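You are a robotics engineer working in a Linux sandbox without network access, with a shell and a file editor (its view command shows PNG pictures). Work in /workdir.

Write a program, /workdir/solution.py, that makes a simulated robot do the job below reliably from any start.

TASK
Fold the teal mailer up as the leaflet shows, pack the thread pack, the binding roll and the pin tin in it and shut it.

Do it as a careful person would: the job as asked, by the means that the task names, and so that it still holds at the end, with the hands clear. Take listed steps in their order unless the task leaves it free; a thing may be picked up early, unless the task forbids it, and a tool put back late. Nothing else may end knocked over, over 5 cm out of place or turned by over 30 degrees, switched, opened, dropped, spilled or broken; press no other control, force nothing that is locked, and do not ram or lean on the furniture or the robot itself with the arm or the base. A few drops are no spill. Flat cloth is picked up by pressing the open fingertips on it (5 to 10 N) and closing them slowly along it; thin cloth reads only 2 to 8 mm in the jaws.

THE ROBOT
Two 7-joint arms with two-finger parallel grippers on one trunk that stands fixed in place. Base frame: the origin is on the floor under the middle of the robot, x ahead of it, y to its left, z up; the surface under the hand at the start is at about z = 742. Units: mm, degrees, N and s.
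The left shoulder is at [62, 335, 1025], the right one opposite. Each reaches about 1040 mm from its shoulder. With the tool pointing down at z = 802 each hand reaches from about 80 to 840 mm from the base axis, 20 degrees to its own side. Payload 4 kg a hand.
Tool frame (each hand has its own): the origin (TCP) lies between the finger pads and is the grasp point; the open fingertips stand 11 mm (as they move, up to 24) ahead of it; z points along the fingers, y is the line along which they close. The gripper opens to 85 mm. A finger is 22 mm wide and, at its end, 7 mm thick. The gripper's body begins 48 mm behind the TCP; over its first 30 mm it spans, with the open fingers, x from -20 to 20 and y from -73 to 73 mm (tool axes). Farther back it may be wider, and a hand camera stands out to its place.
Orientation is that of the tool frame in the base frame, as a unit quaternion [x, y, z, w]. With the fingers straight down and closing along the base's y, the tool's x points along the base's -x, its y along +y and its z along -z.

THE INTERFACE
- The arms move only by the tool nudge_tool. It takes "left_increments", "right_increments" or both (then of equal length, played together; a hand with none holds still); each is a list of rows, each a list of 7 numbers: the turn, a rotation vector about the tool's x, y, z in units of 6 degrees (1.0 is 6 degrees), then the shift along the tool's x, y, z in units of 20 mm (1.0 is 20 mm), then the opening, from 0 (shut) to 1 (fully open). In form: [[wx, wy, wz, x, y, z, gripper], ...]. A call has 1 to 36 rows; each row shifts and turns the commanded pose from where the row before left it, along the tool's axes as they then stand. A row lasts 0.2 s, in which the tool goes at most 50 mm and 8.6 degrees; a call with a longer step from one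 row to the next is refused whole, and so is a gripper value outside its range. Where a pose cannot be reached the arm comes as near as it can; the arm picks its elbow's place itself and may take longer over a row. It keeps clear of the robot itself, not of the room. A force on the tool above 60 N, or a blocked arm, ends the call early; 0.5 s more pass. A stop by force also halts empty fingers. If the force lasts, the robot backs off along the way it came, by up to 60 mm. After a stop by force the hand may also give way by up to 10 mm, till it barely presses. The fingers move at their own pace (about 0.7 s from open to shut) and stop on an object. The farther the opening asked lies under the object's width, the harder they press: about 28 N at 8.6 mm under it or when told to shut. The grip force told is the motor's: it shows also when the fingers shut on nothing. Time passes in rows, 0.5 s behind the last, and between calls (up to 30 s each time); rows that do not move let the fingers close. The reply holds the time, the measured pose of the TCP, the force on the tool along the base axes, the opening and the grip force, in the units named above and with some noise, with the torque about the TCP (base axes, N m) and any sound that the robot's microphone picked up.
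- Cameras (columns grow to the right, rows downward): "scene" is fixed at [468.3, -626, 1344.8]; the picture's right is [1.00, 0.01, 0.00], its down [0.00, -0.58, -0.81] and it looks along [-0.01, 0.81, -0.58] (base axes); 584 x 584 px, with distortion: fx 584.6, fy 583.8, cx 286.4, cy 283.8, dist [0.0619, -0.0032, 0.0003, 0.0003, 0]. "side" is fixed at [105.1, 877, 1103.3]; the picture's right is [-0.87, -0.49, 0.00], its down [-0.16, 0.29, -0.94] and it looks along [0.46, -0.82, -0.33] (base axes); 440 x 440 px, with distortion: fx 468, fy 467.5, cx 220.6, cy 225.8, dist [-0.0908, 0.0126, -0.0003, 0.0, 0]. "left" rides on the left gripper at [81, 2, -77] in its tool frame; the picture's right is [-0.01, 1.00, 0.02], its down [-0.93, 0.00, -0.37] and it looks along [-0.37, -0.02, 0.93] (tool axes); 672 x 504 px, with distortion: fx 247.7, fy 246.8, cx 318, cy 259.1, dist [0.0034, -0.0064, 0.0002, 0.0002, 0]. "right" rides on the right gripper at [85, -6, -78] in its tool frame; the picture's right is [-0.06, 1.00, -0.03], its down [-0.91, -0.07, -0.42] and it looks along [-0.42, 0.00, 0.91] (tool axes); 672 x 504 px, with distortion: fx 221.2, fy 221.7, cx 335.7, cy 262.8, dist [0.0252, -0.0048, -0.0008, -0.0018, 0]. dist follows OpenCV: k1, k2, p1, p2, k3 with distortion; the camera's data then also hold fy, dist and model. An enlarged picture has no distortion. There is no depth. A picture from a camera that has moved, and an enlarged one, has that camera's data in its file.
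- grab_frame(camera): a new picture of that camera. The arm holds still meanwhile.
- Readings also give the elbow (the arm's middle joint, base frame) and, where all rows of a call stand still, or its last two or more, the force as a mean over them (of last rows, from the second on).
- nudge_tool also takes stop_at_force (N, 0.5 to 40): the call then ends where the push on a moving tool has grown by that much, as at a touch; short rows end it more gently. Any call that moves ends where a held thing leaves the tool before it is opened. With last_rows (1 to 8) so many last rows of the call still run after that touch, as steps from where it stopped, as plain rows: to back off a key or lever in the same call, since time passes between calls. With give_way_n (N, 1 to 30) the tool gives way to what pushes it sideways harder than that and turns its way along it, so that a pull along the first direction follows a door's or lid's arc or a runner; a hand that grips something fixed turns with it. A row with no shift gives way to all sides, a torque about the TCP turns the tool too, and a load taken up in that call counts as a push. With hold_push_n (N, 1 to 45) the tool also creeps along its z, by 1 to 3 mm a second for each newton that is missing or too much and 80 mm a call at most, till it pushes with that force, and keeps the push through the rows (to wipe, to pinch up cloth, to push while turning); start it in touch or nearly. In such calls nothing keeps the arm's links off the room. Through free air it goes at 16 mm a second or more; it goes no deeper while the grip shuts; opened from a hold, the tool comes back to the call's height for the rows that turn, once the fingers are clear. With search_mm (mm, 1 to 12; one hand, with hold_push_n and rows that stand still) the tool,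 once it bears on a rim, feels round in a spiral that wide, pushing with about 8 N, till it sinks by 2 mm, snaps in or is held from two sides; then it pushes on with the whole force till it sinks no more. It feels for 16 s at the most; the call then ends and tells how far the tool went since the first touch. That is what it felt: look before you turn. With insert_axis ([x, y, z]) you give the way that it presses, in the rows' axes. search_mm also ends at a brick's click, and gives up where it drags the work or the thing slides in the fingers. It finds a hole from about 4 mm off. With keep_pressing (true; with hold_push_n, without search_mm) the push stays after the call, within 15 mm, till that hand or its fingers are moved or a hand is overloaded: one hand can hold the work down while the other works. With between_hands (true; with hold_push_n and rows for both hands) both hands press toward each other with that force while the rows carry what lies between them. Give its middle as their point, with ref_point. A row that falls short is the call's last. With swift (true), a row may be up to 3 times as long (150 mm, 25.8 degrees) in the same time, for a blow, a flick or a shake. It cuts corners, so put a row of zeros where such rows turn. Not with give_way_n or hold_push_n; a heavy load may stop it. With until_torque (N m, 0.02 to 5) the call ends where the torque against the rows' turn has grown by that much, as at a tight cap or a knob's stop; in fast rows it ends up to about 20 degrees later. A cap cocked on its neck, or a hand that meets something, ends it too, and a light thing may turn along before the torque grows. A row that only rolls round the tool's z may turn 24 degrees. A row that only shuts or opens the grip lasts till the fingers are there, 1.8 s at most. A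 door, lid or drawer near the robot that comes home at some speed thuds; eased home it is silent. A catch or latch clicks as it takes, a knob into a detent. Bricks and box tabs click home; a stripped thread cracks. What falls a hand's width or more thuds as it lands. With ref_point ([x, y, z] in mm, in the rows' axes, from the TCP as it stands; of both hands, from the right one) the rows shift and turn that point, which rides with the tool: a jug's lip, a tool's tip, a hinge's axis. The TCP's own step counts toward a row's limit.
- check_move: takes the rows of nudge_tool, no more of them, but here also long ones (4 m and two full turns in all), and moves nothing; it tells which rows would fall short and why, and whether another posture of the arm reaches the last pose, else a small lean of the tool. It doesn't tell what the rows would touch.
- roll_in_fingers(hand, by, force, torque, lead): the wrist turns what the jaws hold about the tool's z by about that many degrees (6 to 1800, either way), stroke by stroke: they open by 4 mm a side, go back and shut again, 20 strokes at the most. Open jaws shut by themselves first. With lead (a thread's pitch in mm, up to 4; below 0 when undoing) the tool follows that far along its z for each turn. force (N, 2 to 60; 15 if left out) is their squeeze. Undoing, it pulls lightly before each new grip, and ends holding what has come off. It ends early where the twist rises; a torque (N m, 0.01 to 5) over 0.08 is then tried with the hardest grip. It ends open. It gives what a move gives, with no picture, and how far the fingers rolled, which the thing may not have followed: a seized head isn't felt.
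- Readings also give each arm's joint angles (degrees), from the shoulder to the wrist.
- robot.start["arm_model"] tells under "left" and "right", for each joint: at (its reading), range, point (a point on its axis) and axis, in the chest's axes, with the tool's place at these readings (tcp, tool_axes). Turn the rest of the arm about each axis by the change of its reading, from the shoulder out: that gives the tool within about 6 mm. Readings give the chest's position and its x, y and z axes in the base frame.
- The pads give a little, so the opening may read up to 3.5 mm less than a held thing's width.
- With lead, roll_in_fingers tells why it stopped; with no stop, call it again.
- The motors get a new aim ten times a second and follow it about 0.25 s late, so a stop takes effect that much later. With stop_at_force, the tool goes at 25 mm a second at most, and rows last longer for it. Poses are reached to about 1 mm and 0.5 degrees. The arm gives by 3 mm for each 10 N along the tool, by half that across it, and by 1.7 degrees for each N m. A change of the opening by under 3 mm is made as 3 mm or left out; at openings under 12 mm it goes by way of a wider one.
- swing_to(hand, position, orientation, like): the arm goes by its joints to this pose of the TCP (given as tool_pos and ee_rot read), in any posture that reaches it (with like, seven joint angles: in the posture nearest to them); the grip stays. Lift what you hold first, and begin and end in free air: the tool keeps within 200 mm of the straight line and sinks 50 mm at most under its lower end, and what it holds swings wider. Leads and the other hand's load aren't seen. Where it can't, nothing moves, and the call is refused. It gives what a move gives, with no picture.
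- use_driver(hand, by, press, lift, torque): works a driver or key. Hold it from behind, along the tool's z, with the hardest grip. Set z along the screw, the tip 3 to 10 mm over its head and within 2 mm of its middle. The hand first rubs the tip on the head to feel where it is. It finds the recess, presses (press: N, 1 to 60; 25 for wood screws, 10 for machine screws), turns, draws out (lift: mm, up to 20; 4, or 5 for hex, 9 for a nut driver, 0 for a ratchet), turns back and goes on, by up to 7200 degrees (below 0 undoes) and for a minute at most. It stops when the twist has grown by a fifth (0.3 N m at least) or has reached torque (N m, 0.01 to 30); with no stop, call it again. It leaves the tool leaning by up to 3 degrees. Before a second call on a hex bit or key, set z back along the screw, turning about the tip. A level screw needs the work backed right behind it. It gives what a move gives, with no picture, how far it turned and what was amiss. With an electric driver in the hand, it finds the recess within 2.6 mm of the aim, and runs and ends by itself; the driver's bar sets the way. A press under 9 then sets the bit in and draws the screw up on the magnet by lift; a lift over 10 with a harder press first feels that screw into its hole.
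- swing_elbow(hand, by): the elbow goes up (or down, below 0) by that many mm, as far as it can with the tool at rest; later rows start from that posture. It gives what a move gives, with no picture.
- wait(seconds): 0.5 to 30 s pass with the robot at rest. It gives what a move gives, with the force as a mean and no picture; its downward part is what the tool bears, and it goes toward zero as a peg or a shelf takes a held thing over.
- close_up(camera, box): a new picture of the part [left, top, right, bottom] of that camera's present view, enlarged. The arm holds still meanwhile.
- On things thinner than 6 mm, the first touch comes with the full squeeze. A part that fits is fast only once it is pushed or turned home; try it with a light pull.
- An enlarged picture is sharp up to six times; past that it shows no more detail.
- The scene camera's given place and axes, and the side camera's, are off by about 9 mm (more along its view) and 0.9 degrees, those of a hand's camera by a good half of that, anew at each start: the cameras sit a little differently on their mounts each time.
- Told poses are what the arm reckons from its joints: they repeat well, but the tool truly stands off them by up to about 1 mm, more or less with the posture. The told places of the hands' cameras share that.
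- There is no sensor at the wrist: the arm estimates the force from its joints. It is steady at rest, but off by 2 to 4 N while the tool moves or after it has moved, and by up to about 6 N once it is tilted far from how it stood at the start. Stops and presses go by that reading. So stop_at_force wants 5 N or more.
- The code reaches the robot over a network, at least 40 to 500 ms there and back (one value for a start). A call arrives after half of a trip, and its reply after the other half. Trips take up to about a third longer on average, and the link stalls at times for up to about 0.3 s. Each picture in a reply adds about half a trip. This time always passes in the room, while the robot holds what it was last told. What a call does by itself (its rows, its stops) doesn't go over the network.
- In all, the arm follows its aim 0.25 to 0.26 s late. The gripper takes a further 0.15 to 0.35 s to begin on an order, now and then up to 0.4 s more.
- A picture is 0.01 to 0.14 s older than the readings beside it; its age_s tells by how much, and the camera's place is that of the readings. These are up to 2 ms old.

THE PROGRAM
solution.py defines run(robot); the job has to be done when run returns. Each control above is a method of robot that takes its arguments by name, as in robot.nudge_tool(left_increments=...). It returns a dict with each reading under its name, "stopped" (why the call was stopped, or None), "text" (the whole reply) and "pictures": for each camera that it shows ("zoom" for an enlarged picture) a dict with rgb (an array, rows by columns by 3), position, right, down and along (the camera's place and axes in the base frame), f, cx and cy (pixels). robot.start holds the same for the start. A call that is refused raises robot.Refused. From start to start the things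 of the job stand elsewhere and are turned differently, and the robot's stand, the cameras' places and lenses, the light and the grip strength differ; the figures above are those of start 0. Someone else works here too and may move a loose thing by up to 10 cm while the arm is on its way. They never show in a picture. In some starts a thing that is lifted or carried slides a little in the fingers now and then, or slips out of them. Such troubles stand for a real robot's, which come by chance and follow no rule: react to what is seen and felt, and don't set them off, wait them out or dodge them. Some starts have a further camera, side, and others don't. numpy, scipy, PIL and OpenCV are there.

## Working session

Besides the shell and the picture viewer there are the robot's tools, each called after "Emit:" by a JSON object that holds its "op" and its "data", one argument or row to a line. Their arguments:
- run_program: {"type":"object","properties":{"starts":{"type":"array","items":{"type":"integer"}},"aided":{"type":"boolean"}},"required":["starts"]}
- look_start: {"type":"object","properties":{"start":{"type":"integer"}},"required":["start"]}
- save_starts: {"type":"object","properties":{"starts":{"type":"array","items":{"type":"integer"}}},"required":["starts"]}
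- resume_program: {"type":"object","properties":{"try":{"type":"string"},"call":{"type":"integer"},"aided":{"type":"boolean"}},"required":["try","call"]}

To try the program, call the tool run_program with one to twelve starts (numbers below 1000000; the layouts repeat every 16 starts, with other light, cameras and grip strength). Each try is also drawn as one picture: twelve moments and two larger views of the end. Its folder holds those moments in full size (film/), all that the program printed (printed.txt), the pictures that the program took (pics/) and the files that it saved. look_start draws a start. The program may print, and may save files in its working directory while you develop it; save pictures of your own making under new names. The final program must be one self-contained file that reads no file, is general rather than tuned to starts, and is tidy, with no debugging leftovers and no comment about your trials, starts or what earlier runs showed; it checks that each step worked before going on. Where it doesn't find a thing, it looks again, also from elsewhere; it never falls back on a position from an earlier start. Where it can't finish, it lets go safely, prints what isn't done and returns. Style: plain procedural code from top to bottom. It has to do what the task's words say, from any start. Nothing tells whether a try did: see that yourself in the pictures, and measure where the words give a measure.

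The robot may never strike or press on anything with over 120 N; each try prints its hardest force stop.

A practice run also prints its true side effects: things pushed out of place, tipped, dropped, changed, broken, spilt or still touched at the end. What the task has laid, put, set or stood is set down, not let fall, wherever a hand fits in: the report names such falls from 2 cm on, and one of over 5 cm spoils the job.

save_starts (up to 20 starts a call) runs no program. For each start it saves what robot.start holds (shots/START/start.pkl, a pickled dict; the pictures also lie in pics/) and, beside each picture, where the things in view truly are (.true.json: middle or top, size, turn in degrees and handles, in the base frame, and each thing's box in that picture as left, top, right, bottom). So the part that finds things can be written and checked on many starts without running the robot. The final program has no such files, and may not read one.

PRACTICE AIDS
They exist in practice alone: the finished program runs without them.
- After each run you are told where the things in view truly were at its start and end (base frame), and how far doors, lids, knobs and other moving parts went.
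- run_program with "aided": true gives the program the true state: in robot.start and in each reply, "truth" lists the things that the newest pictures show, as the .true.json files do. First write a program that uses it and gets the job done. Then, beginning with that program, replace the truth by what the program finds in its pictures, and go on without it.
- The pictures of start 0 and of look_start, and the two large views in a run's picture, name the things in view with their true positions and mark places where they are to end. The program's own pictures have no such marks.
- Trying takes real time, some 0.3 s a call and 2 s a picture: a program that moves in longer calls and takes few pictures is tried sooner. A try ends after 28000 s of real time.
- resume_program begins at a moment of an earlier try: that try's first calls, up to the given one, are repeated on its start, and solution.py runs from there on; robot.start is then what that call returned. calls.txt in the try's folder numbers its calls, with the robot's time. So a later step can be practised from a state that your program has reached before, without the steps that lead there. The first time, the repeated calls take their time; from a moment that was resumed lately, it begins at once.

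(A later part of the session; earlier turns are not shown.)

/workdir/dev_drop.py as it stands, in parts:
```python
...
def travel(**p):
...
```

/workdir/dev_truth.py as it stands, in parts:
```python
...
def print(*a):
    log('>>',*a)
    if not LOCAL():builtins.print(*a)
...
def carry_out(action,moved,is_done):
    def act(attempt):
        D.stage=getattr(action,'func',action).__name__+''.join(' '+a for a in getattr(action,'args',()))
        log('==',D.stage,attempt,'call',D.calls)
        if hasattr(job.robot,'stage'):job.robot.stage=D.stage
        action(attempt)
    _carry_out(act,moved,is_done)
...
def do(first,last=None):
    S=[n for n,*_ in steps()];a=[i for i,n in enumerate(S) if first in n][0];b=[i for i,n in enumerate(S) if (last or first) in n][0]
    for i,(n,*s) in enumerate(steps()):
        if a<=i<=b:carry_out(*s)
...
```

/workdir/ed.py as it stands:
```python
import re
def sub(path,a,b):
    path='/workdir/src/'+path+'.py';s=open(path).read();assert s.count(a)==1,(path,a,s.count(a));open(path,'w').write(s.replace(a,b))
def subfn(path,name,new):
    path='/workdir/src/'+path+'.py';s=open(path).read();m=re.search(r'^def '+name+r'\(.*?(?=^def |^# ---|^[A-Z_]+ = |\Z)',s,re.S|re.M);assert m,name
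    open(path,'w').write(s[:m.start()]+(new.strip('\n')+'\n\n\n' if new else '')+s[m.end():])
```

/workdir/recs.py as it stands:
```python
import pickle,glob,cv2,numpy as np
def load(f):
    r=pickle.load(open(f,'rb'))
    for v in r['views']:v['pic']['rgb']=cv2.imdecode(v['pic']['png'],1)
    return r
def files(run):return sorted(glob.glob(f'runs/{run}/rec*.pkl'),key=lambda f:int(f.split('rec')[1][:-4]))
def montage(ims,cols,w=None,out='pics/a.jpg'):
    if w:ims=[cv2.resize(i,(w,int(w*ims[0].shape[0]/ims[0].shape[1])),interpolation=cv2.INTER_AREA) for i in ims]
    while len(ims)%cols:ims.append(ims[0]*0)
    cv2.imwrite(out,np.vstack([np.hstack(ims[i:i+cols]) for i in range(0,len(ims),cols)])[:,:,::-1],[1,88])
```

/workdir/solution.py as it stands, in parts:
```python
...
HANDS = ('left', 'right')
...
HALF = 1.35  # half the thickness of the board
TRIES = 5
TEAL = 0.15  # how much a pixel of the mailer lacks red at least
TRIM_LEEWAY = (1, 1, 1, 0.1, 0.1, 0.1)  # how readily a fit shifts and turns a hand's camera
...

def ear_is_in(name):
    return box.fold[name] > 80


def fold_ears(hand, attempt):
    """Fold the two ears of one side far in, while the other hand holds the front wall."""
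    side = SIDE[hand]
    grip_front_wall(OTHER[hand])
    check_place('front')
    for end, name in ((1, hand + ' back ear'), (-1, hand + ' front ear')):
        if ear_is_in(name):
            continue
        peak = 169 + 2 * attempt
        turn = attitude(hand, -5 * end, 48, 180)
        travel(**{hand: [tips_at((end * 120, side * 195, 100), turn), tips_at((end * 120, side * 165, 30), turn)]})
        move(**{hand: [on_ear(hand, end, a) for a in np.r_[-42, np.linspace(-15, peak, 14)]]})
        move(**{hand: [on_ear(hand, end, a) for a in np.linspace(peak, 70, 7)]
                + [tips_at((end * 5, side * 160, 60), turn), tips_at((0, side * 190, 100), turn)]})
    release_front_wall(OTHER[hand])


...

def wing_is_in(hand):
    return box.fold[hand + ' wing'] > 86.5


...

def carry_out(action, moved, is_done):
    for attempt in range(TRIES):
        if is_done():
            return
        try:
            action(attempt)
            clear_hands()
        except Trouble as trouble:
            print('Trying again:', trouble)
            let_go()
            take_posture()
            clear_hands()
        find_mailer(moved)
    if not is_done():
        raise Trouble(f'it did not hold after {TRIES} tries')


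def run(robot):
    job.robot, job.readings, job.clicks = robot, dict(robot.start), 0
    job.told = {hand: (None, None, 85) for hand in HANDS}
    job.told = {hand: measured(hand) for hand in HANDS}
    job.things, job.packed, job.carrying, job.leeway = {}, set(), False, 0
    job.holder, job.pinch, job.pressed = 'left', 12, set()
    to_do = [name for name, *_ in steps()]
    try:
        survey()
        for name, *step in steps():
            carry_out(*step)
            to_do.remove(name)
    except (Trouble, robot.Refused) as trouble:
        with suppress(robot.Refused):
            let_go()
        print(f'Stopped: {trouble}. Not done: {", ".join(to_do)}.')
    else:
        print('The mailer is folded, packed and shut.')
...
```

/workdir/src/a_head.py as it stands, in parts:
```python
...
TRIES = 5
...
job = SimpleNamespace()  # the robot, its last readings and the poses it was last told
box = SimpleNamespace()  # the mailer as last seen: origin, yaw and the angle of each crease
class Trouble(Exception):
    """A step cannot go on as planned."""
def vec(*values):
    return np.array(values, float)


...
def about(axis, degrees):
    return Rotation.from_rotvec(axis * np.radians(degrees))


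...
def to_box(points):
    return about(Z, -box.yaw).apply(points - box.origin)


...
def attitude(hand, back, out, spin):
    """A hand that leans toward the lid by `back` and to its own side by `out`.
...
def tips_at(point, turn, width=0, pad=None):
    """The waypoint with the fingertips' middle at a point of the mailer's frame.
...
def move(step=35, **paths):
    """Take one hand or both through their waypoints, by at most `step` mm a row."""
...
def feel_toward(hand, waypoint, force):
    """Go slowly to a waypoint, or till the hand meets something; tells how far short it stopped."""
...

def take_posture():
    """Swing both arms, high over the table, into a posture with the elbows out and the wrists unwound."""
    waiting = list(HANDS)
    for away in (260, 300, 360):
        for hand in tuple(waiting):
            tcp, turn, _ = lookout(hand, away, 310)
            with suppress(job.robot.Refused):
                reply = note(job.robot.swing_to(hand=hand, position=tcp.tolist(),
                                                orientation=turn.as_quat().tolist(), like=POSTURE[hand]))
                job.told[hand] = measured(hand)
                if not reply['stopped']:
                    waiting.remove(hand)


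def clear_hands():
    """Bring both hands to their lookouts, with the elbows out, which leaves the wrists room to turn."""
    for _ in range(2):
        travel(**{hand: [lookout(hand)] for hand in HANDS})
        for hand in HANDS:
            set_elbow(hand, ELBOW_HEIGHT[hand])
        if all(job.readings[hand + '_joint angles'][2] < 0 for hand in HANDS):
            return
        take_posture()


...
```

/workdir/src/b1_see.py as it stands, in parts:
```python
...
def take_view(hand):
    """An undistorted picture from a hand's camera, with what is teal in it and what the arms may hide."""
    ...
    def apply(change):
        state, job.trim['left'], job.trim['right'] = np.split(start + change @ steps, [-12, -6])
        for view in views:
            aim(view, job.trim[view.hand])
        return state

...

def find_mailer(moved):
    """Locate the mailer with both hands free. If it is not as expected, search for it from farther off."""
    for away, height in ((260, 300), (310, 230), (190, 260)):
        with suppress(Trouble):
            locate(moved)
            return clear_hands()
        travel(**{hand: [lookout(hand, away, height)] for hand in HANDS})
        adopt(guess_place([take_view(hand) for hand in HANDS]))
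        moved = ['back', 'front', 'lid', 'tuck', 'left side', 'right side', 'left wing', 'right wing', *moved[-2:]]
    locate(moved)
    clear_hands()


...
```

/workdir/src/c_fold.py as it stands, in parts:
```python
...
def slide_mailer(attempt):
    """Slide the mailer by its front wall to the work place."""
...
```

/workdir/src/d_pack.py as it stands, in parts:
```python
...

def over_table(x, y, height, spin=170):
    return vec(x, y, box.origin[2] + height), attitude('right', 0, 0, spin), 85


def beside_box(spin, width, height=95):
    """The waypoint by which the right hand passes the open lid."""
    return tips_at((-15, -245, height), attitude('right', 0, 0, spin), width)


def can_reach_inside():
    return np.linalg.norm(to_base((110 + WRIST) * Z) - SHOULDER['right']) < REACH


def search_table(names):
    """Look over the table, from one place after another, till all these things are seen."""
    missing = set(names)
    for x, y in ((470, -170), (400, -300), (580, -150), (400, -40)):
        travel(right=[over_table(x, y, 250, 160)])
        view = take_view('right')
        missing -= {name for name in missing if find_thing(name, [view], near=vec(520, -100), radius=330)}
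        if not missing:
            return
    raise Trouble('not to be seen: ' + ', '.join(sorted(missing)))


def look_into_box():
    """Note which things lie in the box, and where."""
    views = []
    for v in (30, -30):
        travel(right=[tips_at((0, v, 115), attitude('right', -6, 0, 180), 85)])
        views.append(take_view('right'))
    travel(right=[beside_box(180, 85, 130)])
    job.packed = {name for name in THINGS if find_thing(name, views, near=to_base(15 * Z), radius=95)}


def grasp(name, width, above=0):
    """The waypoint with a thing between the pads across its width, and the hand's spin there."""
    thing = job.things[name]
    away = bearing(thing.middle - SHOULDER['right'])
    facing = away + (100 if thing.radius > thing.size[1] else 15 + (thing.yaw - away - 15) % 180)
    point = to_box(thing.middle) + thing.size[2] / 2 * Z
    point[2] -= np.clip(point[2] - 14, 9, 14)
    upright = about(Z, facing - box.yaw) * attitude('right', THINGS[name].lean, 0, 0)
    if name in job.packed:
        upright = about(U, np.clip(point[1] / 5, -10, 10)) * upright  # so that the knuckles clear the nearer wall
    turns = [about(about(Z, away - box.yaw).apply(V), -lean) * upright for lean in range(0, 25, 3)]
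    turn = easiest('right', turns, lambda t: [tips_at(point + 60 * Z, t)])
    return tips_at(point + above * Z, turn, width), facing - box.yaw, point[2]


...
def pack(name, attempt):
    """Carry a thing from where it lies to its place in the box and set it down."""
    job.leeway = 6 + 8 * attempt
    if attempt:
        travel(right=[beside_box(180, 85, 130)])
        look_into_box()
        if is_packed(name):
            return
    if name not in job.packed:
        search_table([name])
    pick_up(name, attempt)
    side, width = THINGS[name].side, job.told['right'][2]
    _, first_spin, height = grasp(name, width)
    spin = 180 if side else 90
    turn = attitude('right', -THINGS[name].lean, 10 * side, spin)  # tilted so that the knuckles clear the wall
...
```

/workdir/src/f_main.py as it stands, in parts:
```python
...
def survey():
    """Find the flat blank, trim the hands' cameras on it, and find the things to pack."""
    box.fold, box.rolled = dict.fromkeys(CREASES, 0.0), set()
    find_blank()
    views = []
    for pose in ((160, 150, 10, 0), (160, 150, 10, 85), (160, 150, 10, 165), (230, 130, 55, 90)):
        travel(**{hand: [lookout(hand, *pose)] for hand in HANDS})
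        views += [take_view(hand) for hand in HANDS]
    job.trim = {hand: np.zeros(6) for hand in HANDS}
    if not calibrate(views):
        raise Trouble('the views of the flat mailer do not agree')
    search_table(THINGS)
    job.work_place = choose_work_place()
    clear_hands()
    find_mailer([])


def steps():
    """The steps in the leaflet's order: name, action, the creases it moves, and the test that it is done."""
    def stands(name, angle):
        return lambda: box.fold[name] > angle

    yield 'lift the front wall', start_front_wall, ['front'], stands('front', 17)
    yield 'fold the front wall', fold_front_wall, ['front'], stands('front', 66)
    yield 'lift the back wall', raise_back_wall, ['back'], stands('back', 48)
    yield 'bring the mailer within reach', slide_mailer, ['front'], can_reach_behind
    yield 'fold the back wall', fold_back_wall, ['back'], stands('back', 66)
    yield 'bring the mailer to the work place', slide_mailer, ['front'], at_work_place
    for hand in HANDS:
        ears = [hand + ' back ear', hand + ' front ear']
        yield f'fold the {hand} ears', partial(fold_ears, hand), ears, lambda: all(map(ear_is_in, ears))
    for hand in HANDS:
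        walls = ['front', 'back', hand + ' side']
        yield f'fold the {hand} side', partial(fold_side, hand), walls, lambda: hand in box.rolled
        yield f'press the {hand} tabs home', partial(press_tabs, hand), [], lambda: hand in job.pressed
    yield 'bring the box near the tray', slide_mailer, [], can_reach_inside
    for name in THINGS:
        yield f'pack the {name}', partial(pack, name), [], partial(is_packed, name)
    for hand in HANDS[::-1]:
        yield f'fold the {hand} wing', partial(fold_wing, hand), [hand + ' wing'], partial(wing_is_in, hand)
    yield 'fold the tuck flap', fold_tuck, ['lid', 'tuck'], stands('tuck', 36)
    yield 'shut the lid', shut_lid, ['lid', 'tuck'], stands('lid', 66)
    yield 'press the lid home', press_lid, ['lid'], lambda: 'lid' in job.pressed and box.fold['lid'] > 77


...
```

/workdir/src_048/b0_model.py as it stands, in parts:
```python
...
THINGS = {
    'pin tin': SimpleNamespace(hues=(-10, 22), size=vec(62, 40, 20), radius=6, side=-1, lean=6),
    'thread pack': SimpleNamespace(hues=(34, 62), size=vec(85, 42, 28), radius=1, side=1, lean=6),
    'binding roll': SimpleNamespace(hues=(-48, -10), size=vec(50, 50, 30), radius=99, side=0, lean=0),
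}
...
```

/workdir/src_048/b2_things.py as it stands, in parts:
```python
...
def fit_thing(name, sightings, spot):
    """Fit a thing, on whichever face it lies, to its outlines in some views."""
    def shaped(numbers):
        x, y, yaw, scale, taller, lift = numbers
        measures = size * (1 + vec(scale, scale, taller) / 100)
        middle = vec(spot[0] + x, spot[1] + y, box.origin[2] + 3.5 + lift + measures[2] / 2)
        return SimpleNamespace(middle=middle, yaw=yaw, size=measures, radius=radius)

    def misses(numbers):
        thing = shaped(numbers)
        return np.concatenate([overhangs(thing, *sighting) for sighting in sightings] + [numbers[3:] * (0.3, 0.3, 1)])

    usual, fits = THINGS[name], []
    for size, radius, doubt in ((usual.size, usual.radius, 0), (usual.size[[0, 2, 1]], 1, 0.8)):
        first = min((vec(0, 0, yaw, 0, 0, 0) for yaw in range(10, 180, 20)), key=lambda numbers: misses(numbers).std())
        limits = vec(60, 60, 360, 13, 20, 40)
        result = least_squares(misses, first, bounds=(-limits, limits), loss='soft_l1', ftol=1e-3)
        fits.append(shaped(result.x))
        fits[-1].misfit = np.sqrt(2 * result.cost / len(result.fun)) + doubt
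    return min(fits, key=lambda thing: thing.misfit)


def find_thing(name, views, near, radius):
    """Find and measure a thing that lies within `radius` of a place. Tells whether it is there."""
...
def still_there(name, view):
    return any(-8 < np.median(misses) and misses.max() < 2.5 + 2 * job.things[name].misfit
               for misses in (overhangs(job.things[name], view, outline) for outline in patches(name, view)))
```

```bash
cd /workdir && W=150 ./lg '050*' | tail -50
```

```text
# 050_start173
== slide_mailer 0 call 2
travel t381 r[-60,-62,107] f[-1,2,-2] w60 | F=90 B=90 lfe=90 lbe=90 lo=90 lt=80 li=99 lw=10 rfe=90 rbe=90 ro=90 rt=88 ri=92 x=425 y=286 yaw=5
  see1 q0.80 rbe=90 rt=82 ri=97
slide_mailer t388 r[-64,-124,30] f[-0,2,2] w3 | y=222
  see2 q0.90
== pack pin tin 0 call 15
  thing4 pin tin [ -52. -477.   15.] [61. 39. 20.] m0.6 [ 0.  -0.6 -0.1]
DROPPED lift
  see7 q0.89
== pack pin tin 1 call 46
  thing10 pin tin [ -52. -477.   15.] [61. 39. 20.] m0.5 [ 0.6 -0.6 -0.3]
  thing12 pin tin [  3. -54.  16.] [58. 37. 20.] m1.0 [ 0.  -0.   1.5]
  see13 q0.90
== pack thread pack 0 call 82
  thing15 thread pack [ -32. -402.   18.] [86. 42. 28.] m0.3 [-0.   0.7 -0.7]
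   ! ['heard: thud']
DROPPED -245
  thing17 pin tin [  3. -55.  15.] [58. 37. 20.] m1.0 [0.1 0.  1.2]
  see18 q0.90
== pack thread pack 1 call 112
  thing19 pin tin [  3. -54.  15.] [58. 38. 20.] m0.9 [0.3 0.1 0.5]
  thing21 thread pack [ -16. -243.   17.] [85. 42. 27.] m0.5 [-1.3  0.   1.7]
   ! ["stopped in row 15 (right hand): the force on the tool changed by as much as was asked; the commanded pose now lies on the row's li"]
  thing23 pin tin [  3. -55.  15.] [58. 37. 20.] m0.9 [-0.2 -0.1  1.2]
  thing23 thread pack [ 4. 55. 19.] [87. 43. 28.] m0.4 [0.8 0.2 0.7]
  see24 q0.89
== pack binding roll 0 call 149
  thing26 binding roll [ -40. -303.   19.] [50. 50. 30.] m0.8 [-0.3  0.4 -0.7]
DROPPED -245
  thing28 pin tin [  3. -54.  16.] [58. 37. 20.] m1.0 [-0.4  0.   1.8]
  thing28 thread pack [ 4. 55. 19.] [86. 42. 28.] m0.5 [0.5 0.  1. ]
  see29 q0.89
== pack binding roll 1 call 179
  thing30 pin tin [  4. -55.  14.] [58. 37. 20.] m1.0 [ 0.8 -0.4  0.3]
  thing30 thread pack [ 5. 55. 18.] [87. 43. 28.] m0.5 [1.2 0.4 0.3]
  thing32 binding roll [ -14. -245.   17.] [50. 50. 30.] m0.5 [-0.5 -0.1  1.3]
   ! ["stopped in row 15 (right hand): the force on the tool changed by as much as was asked; the commanded pose now lies on the row's li"]
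  thing34 pin tin [  3. -54.  16.] [58. 37. 20.] m1.0 [-0.1  0.2  2.1]
  thing34 thread pack [ 5. 55. 19.] [87. 43. 28.] m0.5 [0.4 0.1 0.7]
  thing34 binding roll [-8. -0. 20.] [51. 51. 29.] m0.7 [-0.2  0.4  1.3]
  see35 q0.90
```

```bash
cd /workdir && ./mk 'resume_vision(robot,173,0);D.drops=[-88,0,-10,0,-40,0];do("near the tray","pack the binding")' dev_drop.py
```

```text
(no output)
```

Emit:
{"op": "resume_program", "data": {
  "try": "048_start173",
  "call": 218,
  "aided": true
}}

```text
start 173: the program ran to its end; ended at 611 s after 174 calls; force stops 0; side effects: none; picture: runs/051_start173/film.png
truly, at the start (base frame, mm): teal mailer middle [420.0, 277.0, 751.0], turned -85.0 degrees; thread pack middle [429.0, -182.0, 768.0], turned 173.0 degrees; teal mailer inside top [424.0, 277.0, 752.0], turned -85.0 degrees; binding roll middle [412.0, -84.0, 769.0], turned 24.0 degrees; pin tin middle [415.0, -257.0, 764.0], turned -63.0 degrees; order tray middle [419.0, -176.0, 756.0], turned 4.0 degrees; teal mailer right outer wall middle [432.0, 149.0, 751.0], turned to -0.0 degrees (shut 90.0, open 0.0); teal mailer right wall top middle [435.0, 117.0, 751.0], turned to 0.0 degrees (shut 90.0, open 0.0); teal mailer right front ear middle [345.0, 148.0, 751.0], turned to -0.0 degrees (shut 90.0, open 0.0); teal mailer right back ear middle [519.0, 164.0, 751.0], turned to 0.0 degrees (shut 90.0, open 0.0); teal mailer right inner wall middle [439.0, 84.0, 751.0], turned to 0.0 degrees (shut 90.0, open 0.0); teal mailer front wall middle [332.0, 268.0, 751.0], turned to 0.0 degrees (shut 90.0, open 0.0); teal mailer back wall middle [509.0, 285.0, 751.0], turned to -0.0 degrees (shut 90.0, open 0.0); teal mailer right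 lid wing middle [606.0, 185.0, 751.0], turned to 0.0 degrees (shut 90.0, open 0.0); teal mailer lid middle [595.0, 293.0, 751.0], turned to -0.0 degrees (shut 90.0, open 0.0); teal mailer left outer wall middle [408.0, 404.0, 751.0], turned to -0.0 degrees (shut 90.0, open 0.0)
truly, at the end (base frame, mm): teal mailer middle [489.0, 413.0, 751.0], turned -86.0 degrees; thread pack middle [429.0, -182.0, 768.0], turned 173.0 degrees; teal mailer inside top [493.0, 413.0, 752.0], turned -86.0 degrees; binding roll middle [412.0, -84.0, 769.0], turned 24.0 degrees; pin tin middle [505.0, 172.0, 760.0], turned 7.0 degrees; teal mailer left lid wing middle [510.0, 523.0, 859.0], turned to 6.3 degrees (shut 90.0, open 0.0); teal mailer right lid wing middle [527.0, 306.0, 861.0], turned to -1.1 degrees (shut 90.0, open 0.0); teal mailer left wall top middle [483.0, 508.0, 810.0], turned to 86.7 degrees (shut 90.0, open 0.0); teal mailer right wall top middle [496.0, 318.0, 810.0], turned to 87.4 degrees (shut 90.0, open 0.0); teal mailer left outer wall middle [483.0, 511.0, 781.0], turned to 89.5 degrees (shut 90.0, open 0.0); teal mailer right outer wall middle [496.0, 315.0, 781.0], turned to 89.5 degrees (shut 90.0, open 0.0); teal mailer right front ear middle [463.0, 316.0, 779.0], turned to 89.5 degrees (shut 90.0, open 0.0); teal mailer left inner wall middle [483.0, 504.0, 781.0], turned to 92.6 degrees (shut 90.0, open 0.0); teal mailer right inner wall middle [495.0, 322.0, 781.0], turned to 91.9 degrees (shut 90.0, open 0.0); teal mailer left front ear middle [450.0, 506.0, 779.0], turned to 89.5 degrees (shut 90.0, open 0.0); teal mailer tuck flap middle [478.0, 412.0, 931.0], turned to -0.2 degrees (shut 90.0, open 0.0)
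truly, parts that move: teal mailer right outer wall turns from 90 (shut) to 0 (open) degrees: -0 at the start, -0 to 90.5 on the way, 89.5 at the end; teal mailer right wall top turns from 90 (shut) to 0 (open) degrees: 0 at the start, 0 to 87.5 on the way, 87.4 at the end; teal mailer right front ear turns from 90 (shut) to 0 (open) degrees: -0 at the start, -0 to 90.8 on the way, 89.5 at the end; teal mailer right back ear turns from 90 (shut) to 0 (open) degrees: 0 at the start, 0 to 91 on the way, 89.5 at the end; teal mailer right inner wall turns from 90 (shut) to 0 (open) degrees: 0 at the start, 0 to 91.9 on the way, 91.9 at the end; teal mailer front wall turns from 90 (shut) to 0 (open) degrees: 0 at the start, 0 to 90.1 on the way, 89.7 at the end; teal mailer back wall turns from 90 (shut) to 0 (open) degrees: -0 at the start, -0 to 89.9 on the way, 89.5 at the end; teal mailer right lid wing turns from 90 (shut) to 0 (open) degrees: 0 at the start, -1.2 to 0 on the way, -1.1 at the end
Trying again: the pin tin is no longer where it was
Trying again: a hand could not reach
Trying again: a hand could not reach
```

```bash
cd /workdir && W=130 ./lg '051*' | tail -n +6 | grep -v '^  see' | tail -50
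```

```text
>> Trying again: a hand could not reach
   LIMIT right [ 54.  77. -48.   1.  49. 101. 129.]
   LIMIT left [-63.  74. -45.  30.   2. 118. 124.]
   LIMIT right [ 54.  77. -48.   1.  49. 101. 129.]
   ! ['left OOR: row 1 (row 1: joint 6 at its end (1 is at the shoulder); short by 18.0 mm and 0.0 degrees)']
   LIMIT left [-64.  73. -45.  31.   2. 117. 124.]
   LIMIT right [ 54.  77. -48.   1.  49. 101. 129.]
   ! ['left OOR: row 1 (row 1: joint 6 at its end (1 is at the shoulder); short by 24.0 mm and 0.0 degrees)']
   LIMIT left [-64.  73. -45.  31.   2. 117. 124.]
   LIMIT right [ 54.  77. -48.   1.  49. 101. 129.]
   LIMIT left [-64.  73. -45.  31.   2. 117. 124.]
   LIMIT right [ 54.  76. -48.   3.  49. 101. 128.]
   ! ['right OOR: row 1 (row 1: joint 4 at its end (1 is at the shoulder); short by 24.0 mm and 0.0 degrees)']
   LIMIT left [-64.  73. -45.  31.   2. 117. 124.]
   LIMIT right [ 54.  75. -48.   1.  49. 102. 129.]
   ! ['right OOR: row 1 (row 1: joint 4 at its end (1 is at the shoulder); short by 23.0 mm and 0.0 degrees)']
   LIMIT left [-64.  73. -45.  31.   2. 117. 124.]
== pack pin tin 4 call 155
   LIMIT right [ 53.  76. -53.   5.  54. 100. 127.]
   ! ['right OOR: row 3 (row 3: joint 4 at its end (1 is at the shoulder); short by 20.0 mm and 0.0 degrees)']
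>> Trying again: a hand could not reach
   LIMIT right [ 53.  76. -53.   5.  54. 100. 127.]
   LIMIT left [-63.  74. -45.  31.   2. 118. 124.]
   LIMIT right [ 53.  76. -53.   5.  54. 100. 127.]
   ! ['left OOR: row 1 (row 1: joint 6 at its end (1 is at the shoulder); short by 18.0 mm and 0.0 degrees)']
   LIMIT left [-63.  74. -45.  30.   2. 118. 124.]
   LIMIT right [ 53.  76. -53.   5.  54. 100. 127.]
   ! ['left OOR: row 1 (row 1: joint 6 at its end (1 is at the shoulder); short by 25.0 mm and 0.0 degrees)']
   LIMIT left [-63.  74. -45.  30.   2. 118. 124.]
   LIMIT right [ 53.  76. -53.   5.  54. 100. 127.]
   LIMIT left [-63.  74. -45.  30.   2. 118. 124.]
   LIMIT right [ 54.  76. -53.   1.  54. 102. 129.]
   ! ['right OOR: row 1 (row 1: joint 4 at its end (1 is at the shoulder); short by 22.0 mm and 0.0 degrees)']
   LIMIT left [-63.  74. -45.  30.   2. 118. 124.]
   LIMIT right [ 54.  75. -53.   2.  54. 102. 128.]
   ! ['right OOR: row 1 (row 1: joint 4 at its end (1 is at the shoulder); short by 23.0 mm and 0.0 degrees)']
   LIMIT left [-63.  74. -45.  30.   2. 118. 124.]
Traceback (most recent call last):
  File "solution.py", line 1607, in run
    resume_vision(robot,173,0);D.drops=[-88,0,-10,0,-40,0];do("near the tray","pack the binding")
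                                                           ~~^^^^^^^^^^^^^^^^^^^^^^^^^^^^^^^^^^^^
  File "solution.py", line 1584, in do
    if a<=i<=b:carry_out(*s)
               ~~~~~~~~~^^^^
  File "solution.py", line 1522, in carry_out
    _carry_out(act,moved,is_done)
    ~~~~~~~~~~^^^^^^^^^^^^^^^^^^^
  File "solution.py", line 1445, in carry_out
    raise Trouble(f'it did not hold after {TRIES} tries')
<run_path>.Trouble: it did not hold after 5 tries
```

```bash
cd /workdir && W=150 ./lg '051*' | tail -n +7 | grep -v 'LIMIT' | head -24; python3 - <<'EOF'
from recs import *
F=files('051_start173');ims=[]
for n in (6,7,8,9,10):
    r=load(F[n-1]);print(n,r['fn'],r['args'][:1]);ims+=[v['pic']['rgb'] for v in r['views']][-1:]
montage(ims,3,440)
EOF
```

```text
== pack pin tin 0 call 15
  thing4 pin tin [ -52. -477.   14.] [62. 40. 20.] m0.5 [ 0.2 -1.  -0.9]
DROPPED -88
  see7 q0.84
== pack pin tin 1 call 43
  thing9 pin tin NOT FOUND
  thing10 pin tin NOT FOUND
  thing11 pin tin NOT FOUND
travel t461 r[59,-63,119] f[-1,-0,-1] w85 | x=436 y=225 yaw=7
travel t463 r[29,-62,110] f[-3,-3,25] w85 | lid=11 tuck=-3
travel t464 r[27,-62,88] f[-0,3,20] w85 | B=84 lid=61 tuck=-11 x=477 y=242 yaw=-13 tilt=25
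travel t464 r[28,-64,89] f[-0,3,16] w85 |
  thing13 pin tin NOT FOUND
>> Trying again: the pin tin is no longer where it was
let_go t467 l[-1,223,163] f[-2,-3,1] w85 | li=92
let_go t471 r[28,-64,89] f[-1,3,16] w85 |
let_go t472 r[22,-65,146] f[-1,0,0] w85 | B=89 lid=29 tuck=-0 lt=87 x=491 y=226 yaw=7 tilt=0
let_go t474 r[24,-66,227] f[1,1,0] w85 | lw=6
  see14 q0.24 x=426(-65) y=222(-4)
  see15 q0.27 x=451(-40) yaw=-0(-8)
  see16 q0.71 x=492 yaw=7 lid=16 tuck=19(+19) lw=22(+15) rw=107(+108)
== pack pin tin 2 call 97
travel t509 r[-2,30,116] f[0,1,-1] w85 | x=489 y=412 yaw=4
  thing19 pin tin [ -75. -171.   13.] [60. 39. 20.] m0.3 [-0.8 -0.   1.8]
6 thing ('pin tin',)
7 locate []
8 thing ('pin tin',)
9 thing ('pin tin',)
10 thing ('pin tin',)
```

View /workdir/pics/a.jpg

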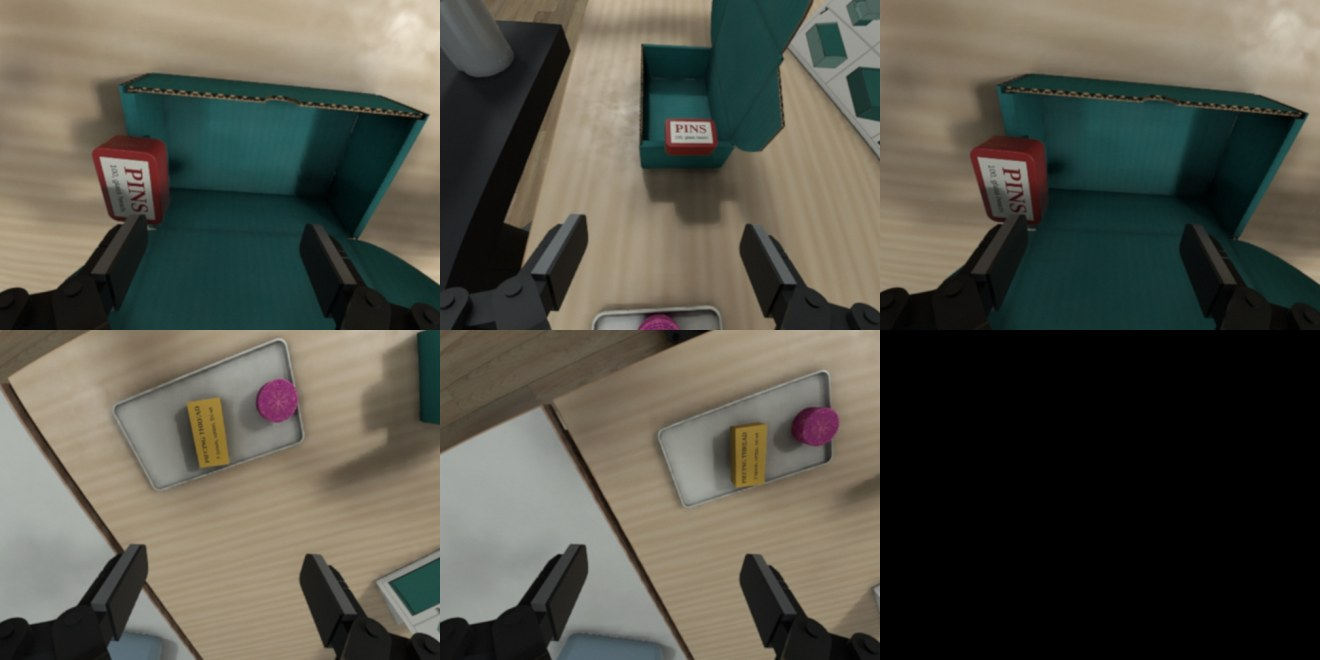

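```bash
cd /workdir && python3 - <<'EOF'
from ed import *
sub('d_pack',"""    if name in job.packed:
        upright = about(U, np.clip(point[1] / 5, -10, 10)) * upright  # so that the knuckles clear the nearer wall
""","""    if name in job.packed:  # the hand has to clear the lid and the nearer side wall
        upright = about(V, -np.clip(point[0] / 2, 0, 20)) * about(U, np.clip(point[1] / 5, -10, 10)) * upright
""")
subfn('d_pack','pick_up','''
def measure_closely(name):
    hover = grasp(name, 85, 75)[0]
    aside = hover[0] + hover[1].apply((-35, 0, -25)), hover[1], 85
    if not find_thing(name, views_from([aside, hover]), near=job.things[name].middle, radius=160):
        raise Trouble(f'the {name} is no longer where it was')


def pick_up(name, attempt):
    """Measure a thing from close by, look once more that it is still there, and take it."""
    for _ in range(TRIES):
        if name not in job.packed:
            measure_closely(name)
        width = job.things[name].size[1]
        opening = min(85, width + (9, 13, 6, 20, 28)[attempt] + 4 * max(0, job.things[name].misfit - 1))
        travel(right=[grasp(name, opening, above)[0] for above in (75, 35)])
        if name in job.packed or still_there(name, take_view('right')):
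            break
    if feel_toward('right', grasp(name, opening)[0], 9) > 5:
        raise Trouble(f'a finger met something beside the {name}')
    for squeeze in (5, 8.5, 12):
        move(right=[grasp(name, width - squeeze)[0]] * 3)
        if job.readings['right_finger_force'] > 12:
            job.carrying = True
            return
    raise Trouble(f'the {name} is not in the jaws')
''')
subfn('d_pack','look_into_box','''
def look_into_box():
    """Note which things lie in the box, and where."""
    views = views_from([tips_at((0, v, 115), attitude('right', -6, 0, 180), 85) for v in (30, -30)])
    travel(right=[beside_box(180, 85, 130)])
    job.packed = {name for name in THINGS if find_thing(name, views, near=box.origin, radius=150)
                  and (np.abs(to_box(job.things[name].middle)[:2]) < (65, 105)).all()}
''')
sub('d_pack',"def search_table","""def views_from(waypoints):
    views = []
    for waypoint in waypoints:
        travel(right=[waypoint])
        views.append(take_view('right'))
    return views


def search_table""")
sub('d_pack',"""        travel(right=[over_table(x, y, 250, 160)])
        view = take_view('right')
        missing -= {name for name in missing if find_thing(name, [view], near""","""        views = views_from([(vec(x, y, box.origin[2] + 250), attitude('right', 0, 0, 160), 85)])
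        missing -= {name for name in missing if find_thing(name, views, near""")
subfn('d_pack','over_table','')
sub('b2_things',"13, 20, 40)","13, 20, 60)")
sub('f_main',"    yield 'bring the box near the tray', slide_mailer, [], can_reach_inside\n","")
sub('d_pack',"""    job.leeway = 6 + 8 * attempt
""","""    job.leeway = 6 + 8 * attempt
    if not can_reach_inside():
        slide_mailer(attempt)
        find_mailer([])
""")
# find_mailer clears the hands itself
sub('b1_see',"""    for away, height in ((260, 300), (310, 230), (190, 260)):""","""    clear_hands()
    for away, height in ((260, 300), (310, 230), (190, 260)):""")
sub('c_fold',"    clear_hands()\n    find_mailer([])\n","    find_mailer([])\n")
sub('e_lid',"        clear_hands()\n        find_mailer","        find_mailer")
sub('f_main',"    clear_hands()\n    find_mailer([])\n","    find_mailer([])\n")
sub('f_main',"            take_posture()\n            clear_hands()\n","            take_posture()\n")
EOF
./mk 'resume_vision(robot,173,0);D.drops=[-88,0,-10,0,-40,0];do("pack the pin","pack the binding")' dev_drop.py
```

```text
(no output)
```

Emit:
{"op": "resume_program", "data": {
  "try": "048_start173",
  "call": 218,
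  "aided": true
}}

```text
start 173: the program ran to its end; ended at 714 s after 230 calls; force stops 0; side effects: kit binding was dropped, not set down; binding roll was let fall 6 cm into its place; pin tin was let fall 4 cm into its place; picture: runs/052_start173/film.png
truly, at the start (base frame, mm): teal mailer middle [420.0, 277.0, 751.0], turned -85.0 degrees; thread pack middle [429.0, -182.0, 768.0], turned 173.0 degrees; teal mailer inside top [424.0, 277.0, 752.0], turned -85.0 degrees; binding roll middle [412.0, -84.0, 769.0], turned 24.0 degrees; pin tin middle [415.0, -257.0, 764.0], turned -63.0 degrees; order tray middle [419.0, -176.0, 756.0], turned 4.0 degrees; teal mailer right outer wall middle [432.0, 149.0, 751.0], turned to -0.0 degrees (shut 90.0, open 0.0); teal mailer right wall top middle [435.0, 117.0, 751.0], turned to 0.0 degrees (shut 90.0, open 0.0); teal mailer right front ear middle [345.0, 148.0, 751.0], turned to -0.0 degrees (shut 90.0, open 0.0); teal mailer right back ear middle [519.0, 164.0, 751.0], turned to 0.0 degrees (shut 90.0, open 0.0); teal mailer right inner wall middle [439.0, 84.0, 751.0], turned to 0.0 degrees (shut 90.0, open 0.0); teal mailer front wall middle [332.0, 268.0, 751.0], turned to 0.0 degrees (shut 90.0, open 0.0); teal mailer back wall middle [509.0, 285.0, 751.0], turned to -0.0 degrees (shut 90.0, open 0.0); teal mailer right lid wing middle [606.0, 185.0, 751.0], turned to 0.0 degrees (shut 90.0, open 0.0); teal mailer lid middle [595.0, 293.0, 751.0], turned to -0.0 degrees (shut 90.0, open 0.0); teal mailer left outer wall middle [408.0, 404.0, 751.0], turned to -0.0 degrees (shut 90.0, open 0.0)
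truly, at the end (base frame, mm): teal mailer middle [426.0, 224.0, 751.0], turned -85.0 degrees; thread pack middle [425.0, 276.0, 767.0], turned -175.0 degrees; teal mailer inside top [430.0, 225.0, 752.0], turned -85.0 degrees; binding roll middle [410.0, 199.0, 778.0], turned 20.0 degrees; pin tin middle [435.0, 150.0, 772.0], turned 8.0 degrees; teal mailer left lid wing middle [473.0, 338.0, 869.0], turned to 9.7 degrees (shut 90.0, open 0.0); teal mailer right lid wing middle [497.0, 122.0, 869.0], turned to -0.1 degrees (shut 90.0, open 0.0); teal mailer left wall top middle [417.0, 319.0, 811.0], turned to 80.5 degrees (shut 90.0, open 0.0); teal mailer right wall top middle [435.0, 130.0, 810.0], turned to 86.0 degrees (shut 90.0, open 0.0); teal mailer left outer wall middle [417.0, 322.0, 781.0], turned to 89.6 degrees (shut 90.0, open 0.0); teal mailer right front ear middle [403.0, 127.0, 779.0], turned to 89.5 degrees (shut 90.0, open 0.0); teal mailer right outer wall middle [436.0, 126.0, 781.0], turned to 89.5 degrees (shut 90.0, open 0.0); teal mailer left inner wall middle [418.0, 315.0, 782.0], turned to 98.7 degrees (shut 90.0, open 0.0); teal mailer right inner wall middle [435.0, 133.0, 781.0], turned to 93.3 degrees (shut 90.0, open 0.0); teal mailer left back ear middle [450.0, 322.0, 779.0], turned to 89.5 degrees (shut 90.0, open 0.0); teal mailer left front ear middle [385.0, 316.0, 779.0], turned to 89.5 degrees (shut 90.0, open 0.0)
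truly, parts that move: teal mailer right outer wall turns from 90 (shut) to 0 (open) degrees: -0 at the start, -0 to 90.5 on the way, 89.5 at the end; teal mailer right wall top turns from 90 (shut) to 0 (open) degrees: 0 at the start, 0 to 87.6 on the way, 86 at the end; teal mailer right front ear turns from 90 (shut) to 0 (open) degrees: -0 at the start, -0 to 91 on the way, 89.5 at the end; teal mailer right back ear turns from 90 (shut) to 0 (open) degrees: 0 at the start, 0 to 91 on the way, 89.5 at the end; teal mailer right inner wall turns from 90 (shut) to 0 (open) degrees: 0 at the start, 0 to 93.5 on the way, 93.3 at the end; teal mailer front wall turns from 90 (shut) to 0 (open) degrees: 0 at the start, 0 to 90.1 on the way, 89.9 at the end; teal mailer back wall turns from 90 (shut) to 0 (open) degrees: -0 at the start, -0 to 89.7 on the way, 89.7 at the end; teal mailer right lid wing turns from 90 (shut) to 0 (open) degrees: 0 at the start, -0.2 to 0 on the way, -0.1 at the end
Trying again: a finger met something beside the pin tin
```

```bash
cd /workdir && W=130 ./lg '052*' | tail -n +6 | grep -v '^  see\|LIMIT' | head -45
```

```text
  thing4 pin tin [ -53. -477.   15.] [61. 39. 20.] m0.6 [ 0.1 -0.6 -0.1]
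DROPPED -88
  thing6 pin tin [ 10. -72.  19.] [54. 35. 20.] m2.1 [ 5.3 -2.9 -4.3]
  thing6 thread pack NOT FOUND
  thing6 binding roll NOT FOUND
== pack pin tin 1 call 44
  thing8 pin tin [ 10. -72.  18.] [54. 35. 20.] m2.1 [ 5.5 -3.2 -5. ]
  thing8 thread pack NOT FOUND
  thing8 binding roll NOT FOUND
travel t452 r[11,-71,63] f[-2,-3,22] w56 |
travel t453 r[11,-71,46] f[-2,-5,17] w60 | x=417 y=242 yaw=9
travel t454 r[11,-72,47] f[1,-3,11] w57 |
   ! ["stopped in row 3 (right hand): the force on the tool changed by as much as was asked; the commanded pose now lies on the ro
>> Trying again: a finger met something beside the pin tin
== pack pin tin 2 call 71
  thing10 pin tin [  9. -79.  18.] [54. 35. 20.] m2.1 [ 5.8 -3.1 -4.7]
  thing10 thread pack NOT FOUND
  thing10 binding roll NOT FOUND
travel t492 r[9,-81,62] f[-5,-6,21] w50 |
travel t494 r[9,-78,39] f[-1,-0,1] w46 | y=252
pick_up t498 r[9,-80,15] f[0,1,1] w31 | x=435 yaw=-3
travel t507 r[4,-57,91] f[-1,-0,0] w31 | x=409 y=267 yaw=8 tilt=17
   ! ["stopped in row 11 (right hand): the force on the tool changed by as much as was asked; the commanded pose now lies on the r
set_jaws t512 r[5,-54,49] f[-0,2,-1] w38 | x=415 y=275 tilt=0
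  thing11 pin tin [  2. -48.  19.] [54. 35. 20.] m2.2 [ 4.4 -0.9 -3.6]
  thing11 thread pack NOT FOUND
  thing11 binding roll NOT FOUND
== pack pin tin 3 call 103
slide_mailer t538 r[-57,-111,34] f[-1,6,6] w3 | x=426 y=223 yaw=5
  thing15 pin tin [  5. -77.  20.] [54. 35. 20.] m1.9 [ 3.8 -3.2 -3. ]
  thing15 thread pack NOT FOUND
  thing15 binding roll NOT FOUND
== pack thread pack 0 call 131
  thing18 thread pack [ -30. -403.   19.] [86. 42. 28.] m0.3 [-0.1  0.5 -0.3]
DROPPED -10
  thing20 pin tin [  3. -75.  22.] [54. 35. 20.] m1.8 [ 1.5 -1.6 -0.8]
  thing20 thread pack [-1. -6. 19.] [86. 43. 28.] m0.4 [-0.2 -0.1  1.2]
  thing20 binding roll NOT FOUND
== pack thread pack 1 call 161
  thing22 pin tin [  5. -77.  20.] [54. 35. 20.] m1.9 [ 3.4 -2.8 -2.5]
  thing22 thread pack [-1. -6. 19.] [87. 43. 28.] m0.4 [0.3 0.  0.7]
  thing22 binding roll NOT FOUND
  thing23 pin tin [  5. -77.  20.] [54. 35. 20.] m1.9 [ 3.4 -2.1 -2.9]
  thing23 thread pack [ 3. 53. 18.] [87. 43. 28.] m0.4 [ 0.7  1.5 -0.2]
  thing23 binding roll NOT FOUND
```

```bash
cd /workdir && python3 - <<'EOF'
from ed import *
subfn('f_main','steps','''
def is_folded(creases, angle):
    return all(box.fold[crease] > angle for crease in creases)


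def is_rolled(hand):
    return hand in box.rolled


def is_pressed(part):
    return part in job.pressed


def is_shut():
    return is_pressed('lid') and is_folded(['lid'], 77)


def list_steps():
    """The steps in the leaflet's order: name, action, the parts that it may fold, and the test that it is done."""
    steps = [('lift the front wall', start_front_wall, ['front'], partial(is_folded, ['front'], 17)),
             ('fold the front wall', fold_front_wall, ['front'], partial(is_folded, ['front'], 66)),
             ('lift the back wall', raise_back_wall, ['back'], partial(is_folded, ['back'], 48)),
             ('bring the mailer within reach', slide_mailer, ['front'], can_reach_behind),
             ('fold the back wall', fold_back_wall, ['back'], partial(is_folded, ['back'], 66)),
             ('bring the mailer to the work place', slide_mailer, ['front'], at_work_place)]
    for hand in HANDS:
        ears = [hand + ' back ear', hand + ' front ear']
        steps += [(f'fold the {hand} ears', partial(fold_ears, hand), ears, partial(is_folded, ears, EAR_IN))]
    for hand in HANDS:
        walls = ['front', 'back', hand + ' side']
        steps += [(f'fold the {hand} side', partial(fold_side, hand), walls, partial(is_rolled, hand)),
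                  (f'press the {hand} tabs home', partial(press_tabs, hand), [], partial(is_pressed, hand))]
    for name in THINGS:
        steps += [(f'pack the {name}', partial(pack, name), [], partial(is_packed, name))]
    for hand in HANDS[::-1]:
        wing = [hand + ' wing']
        steps += [(f'fold the {hand} wing', partial(fold_wing, hand), wing, partial(is_folded, wing, 86.5))]
    return steps + [('fold the tuck flap', fold_tuck, ['lid', 'tuck'], partial(is_folded, ['tuck'], 36)),
                    ('shut the lid', shut_lid, ['lid', 'tuck'], partial(is_folded, ['lid'], 66)),
                    ('press the lid home', press_lid, ['lid'], is_shut)]
''')
sub('f_main',"""    to_do = [name for name, *_ in steps()]
""","""    steps = list_steps()
    to_do = [name for name, *_ in steps]
""")
sub('f_main',"""        for name, *step in steps():
            carry_out(*step)
""","""        for name, action, moved, is_done in steps:
            carry_out(action, moved, is_done)
""")
sub('f_main',"def carry_out(action, moved, is_done):\n",'def carry_out(action, moved, is_done):\n    """Do a step, look at the mailer, and do it again if it has not worked."""\n')
subfn('c_fold','ear_is_in','');subfn('e_lid','wing_is_in','')
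sub('c_fold',"if ear_is_in(name):","if box.fold[name] > EAR_IN:")
sub('a_head',"TRIES = 5\n","EAR_IN = 80  # how far an ear has to stay folded for the side wall to roll over it\nTRIES = 5\n")
EOF
sed -i 's/in steps()/in list_steps()/g; s/enumerate(steps())/enumerate(list_steps())/' dev_truth.py
./mk; python3 -m pyflakes solution.py 2>&1 | head; awk 'length>120{print FILENAME": "FNR": "length}' src/*.py
cat > dev_fake.py <<'EOF'
_survey=survey
def survey():
    _survey();box.origin=box.origin+(55,-75,0);box.yaw+=12
_ls=list_steps
def list_steps():return _ls()[:2]
EOF
./mk "use_vision(False);_run(robot)" dev_fake.py
```

```text
python3.13: No module named pyflakes
src/b1_see.py: 11: 123
src/b1_see.py: 22: 121
src/b1_see.py: 111: 121
src/c_fold.py: 156: 121
src/c_fold.py: 241: 125
src/e_lid.py: 51: 123
src/e_lid.py: 75: 123
```

Emit:
{"op": "run_program", "data": {
  "starts": [166],
  "aided": true
}}

```text
start 166: the program ran to its end; ended at 179 s after 95 calls; force stops 0; side effects: none; picture: runs/053_start166/film.png
truly, at the start (base frame, mm): teal mailer middle [351.0, 244.0, 734.0], turned -84.0 degrees; thread pack middle [541.0, -157.0, 751.0], turned -113.0 degrees; teal mailer inside top [355.0, 245.0, 735.0], turned -84.0 degrees; binding roll middle [507.0, -60.0, 751.0], turned -70.0 degrees; pin tin middle [594.0, -213.0, 746.0], turned 120.0 degrees; order tray middle [547.0, -145.0, 738.0], turned 22.0 degrees; teal mailer back wall middle [439.0, 253.0, 734.0], turned to -0.0 degrees (shut 90.0, open 0.0); teal mailer lid middle [525.0, 262.0, 734.0], turned to -0.0 degrees (shut 90.0, open 0.0); teal mailer left lid wing middle [515.0, 370.0, 734.0], turned to 0.0 degrees (shut 90.0, open 0.0); teal mailer left back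 ear middle [425.0, 374.0, 734.0], turned to 0.0 degrees (shut 90.0, open 0.0); teal mailer right inner wall middle [371.0, 52.0, 734.0], turned to 0.0 degrees (shut 90.0, open 0.0); teal mailer right lid wing middle [538.0, 154.0, 734.0], turned to 0.0 degrees (shut 90.0, open 0.0); teal mailer tuck flap middle [608.0, 271.0, 734.0], turned to -0.0 degrees (shut 90.0, open 0.0); teal mailer right back ear middle [450.0, 133.0, 734.0], turned to 0.0 degrees (shut 90.0, open 0.0); teal mailer left outer wall middle [338.0, 372.0, 734.0], turned to -0.0 degrees (shut 90.0, open 0.0); teal mailer right wall top middle [367.0, 84.0, 734.0], turned to 0.0 degrees (shut 90.0, open 0.0)
truly, at the end (base frame, mm): teal mailer middle [353.0, 244.0, 734.0], turned -84.0 degrees; thread pack middle [541.0, -157.0, 751.0], turned -113.0 degrees; teal mailer inside top [357.0, 245.0, 735.0], turned -84.0 degrees; binding roll middle [507.0, -60.0, 751.0], turned -70.0 degrees; pin tin middle [594.0, -213.0, 746.0], turned 120.0 degrees; teal mailer right inner wall middle [375.0, 52.0, 734.0], turned to -0.0 degrees (shut 90.0, open 0.0); teal mailer right wall top middle [371.0, 85.0, 734.0], turned to 0.0 degrees (shut 90.0, open 0.0); teal mailer left inner wall middle [332.0, 436.0, 734.0], turned to -0.0 degrees (shut 90.0, open 0.0); teal mailer left wall top middle [336.0, 404.0, 734.0], turned to 0.0 degrees (shut 90.0, open 0.0); teal mailer left back ear middle [427.0, 374.0, 734.0], turned to 0.0 degrees (shut 90.0, open 0.0); teal mailer right outer wall middle [367.0, 117.0, 734.0], turned to 0.0 degrees (shut 90.0, open 0.0); teal mailer right front ear middle [300.0, 117.0, 761.0], turned to -0.8 degrees (shut 90.0, open 0.0); teal mailer left outer wall middle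 [339.0, 372.0, 734.0], turned to -0.0 degrees (shut 90.0, open 0.0); teal mailer right back ear middle [453.0, 134.0, 734.0], turned to 0.1 degrees (shut 90.0, open 0.0); teal mailer left front ear middle [273.0, 357.0, 761.0], turned to -0.8 degrees (shut 90.0, open 0.0); teal mailer left lid wing middle [517.0, 372.0, 734.0], turned to 0.1 degrees (shut 90.0, open 0.0)
truly, parts that move: teal mailer back wall turns from 90 (shut) to 0 (open) degrees: -0 at the start, -0 to -0 on the way, -0 at the end; teal mailer lid turns from 90 (shut) to 0 (open) degrees: -0 at the start, -0 to -0 on the way, 0 at the end; teal mailer left lid wing turns from 90 (shut) to 0 (open) degrees: 0 at the start, 0 to 0.1 on the way, 0.1 at the end; teal mailer left back ear turns from 90 (shut) to 0 (open) degrees: 0 at the start, 0 to 0 on the way, 0 at the end; teal mailer right inner wall turns from 90 (shut) to 0 (open) degrees: 0 at the start, 0 to 0 on the way, -0 at the end; teal mailer right lid wing turns from 90 (shut) to 0 (open) degrees: 0 at the start, 0 to 0.2 on the way, 0.2 at the end; teal mailer tuck flap turns from 90 (shut) to 0 (open) degrees: -0 at the start, -0 to -0 on the way, 0 at the end; teal mailer right back ear turns from 90 (shut) to 0 (open) degrees: 0 at the start, -0.1 to 0.1 on the way, 0.1 at the end
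Trying again: the mailer has been moved
The mailer is folded, packed and shut.
```

```bash
cd /workdir && W=130 ./lg '053*' | head -45; grep ' left ' runs/053*/joints.txt | awk '$6>-45' | cut -c1-80 | head
```

```text
# 053_start166
travel t10 | x=351 y=244 yaw=6
  see2 q0.89 x=352 y=245 z=732 yaw=6
  see4 q0.93
== start_front_wall 0 call 27
   ! ["stopped in row 3 (right hand): the force on the tool changed by as much as was asked; the commanded pose now lies on the ro
press_down t68 l[13,-31,9] f[0,5,41] w86 |
  see5 q0.84 x=352 y=245 yaw=6 F=3
>> Trying again: the mailer has been moved
let_go t75 l[65,-108,9] f[-1,4,41] w86 |
let_go t76 l[98,-101,50] f[-0,-2,0] w85 | x=353
  see6 q0.93 F=-1
== start_front_wall 1 call 53
   ! ["stopped in row 4 (right hand): the force on the tool changed by as much as was asked; the commanded pose now lies on the ro
press_down t121 l[14,-30,9] f[-3,1,46] w86 |
  see7 q0.86
start_front_ t126 r[-94,-48,3] f[-10,-3,16] w52 |
start_front_ t127 r[-91,-48,3] f[-12,-2,17] w53 |
start_front_ t128 r[-91,-48,3] f[-15,-3,16] w53 |
start_front_ t132 r[-105,-51,73] f[-1,-0,-1] w51 | F=25
   LIMIT left [ -75.  107. -128.   89.   55.  110.   60.]
  see8 q0.96 F=24
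== fold_front_wall 0 call 77
press_down t156 l[120,-26,7] f[-2,2,30] w86 |
  see9 q0.87
travel t160 r[-109,-50,14] f[-0,-1,0] w34 | F=22
fold_front_w t164 r[-9,-49,29] f[-16,-9,23] w36 | F=141 rfe=-6
fold_front_w t167 r[-74,-50,92] f[-2,1,-1] w34 | F=73 rfe=-1
  see10 q0.96 F=74
>> The mailer is folded, packed and shut.
8 - left -53.0 28.0 -43.7 115.2 12.6 46.8 3.3
```

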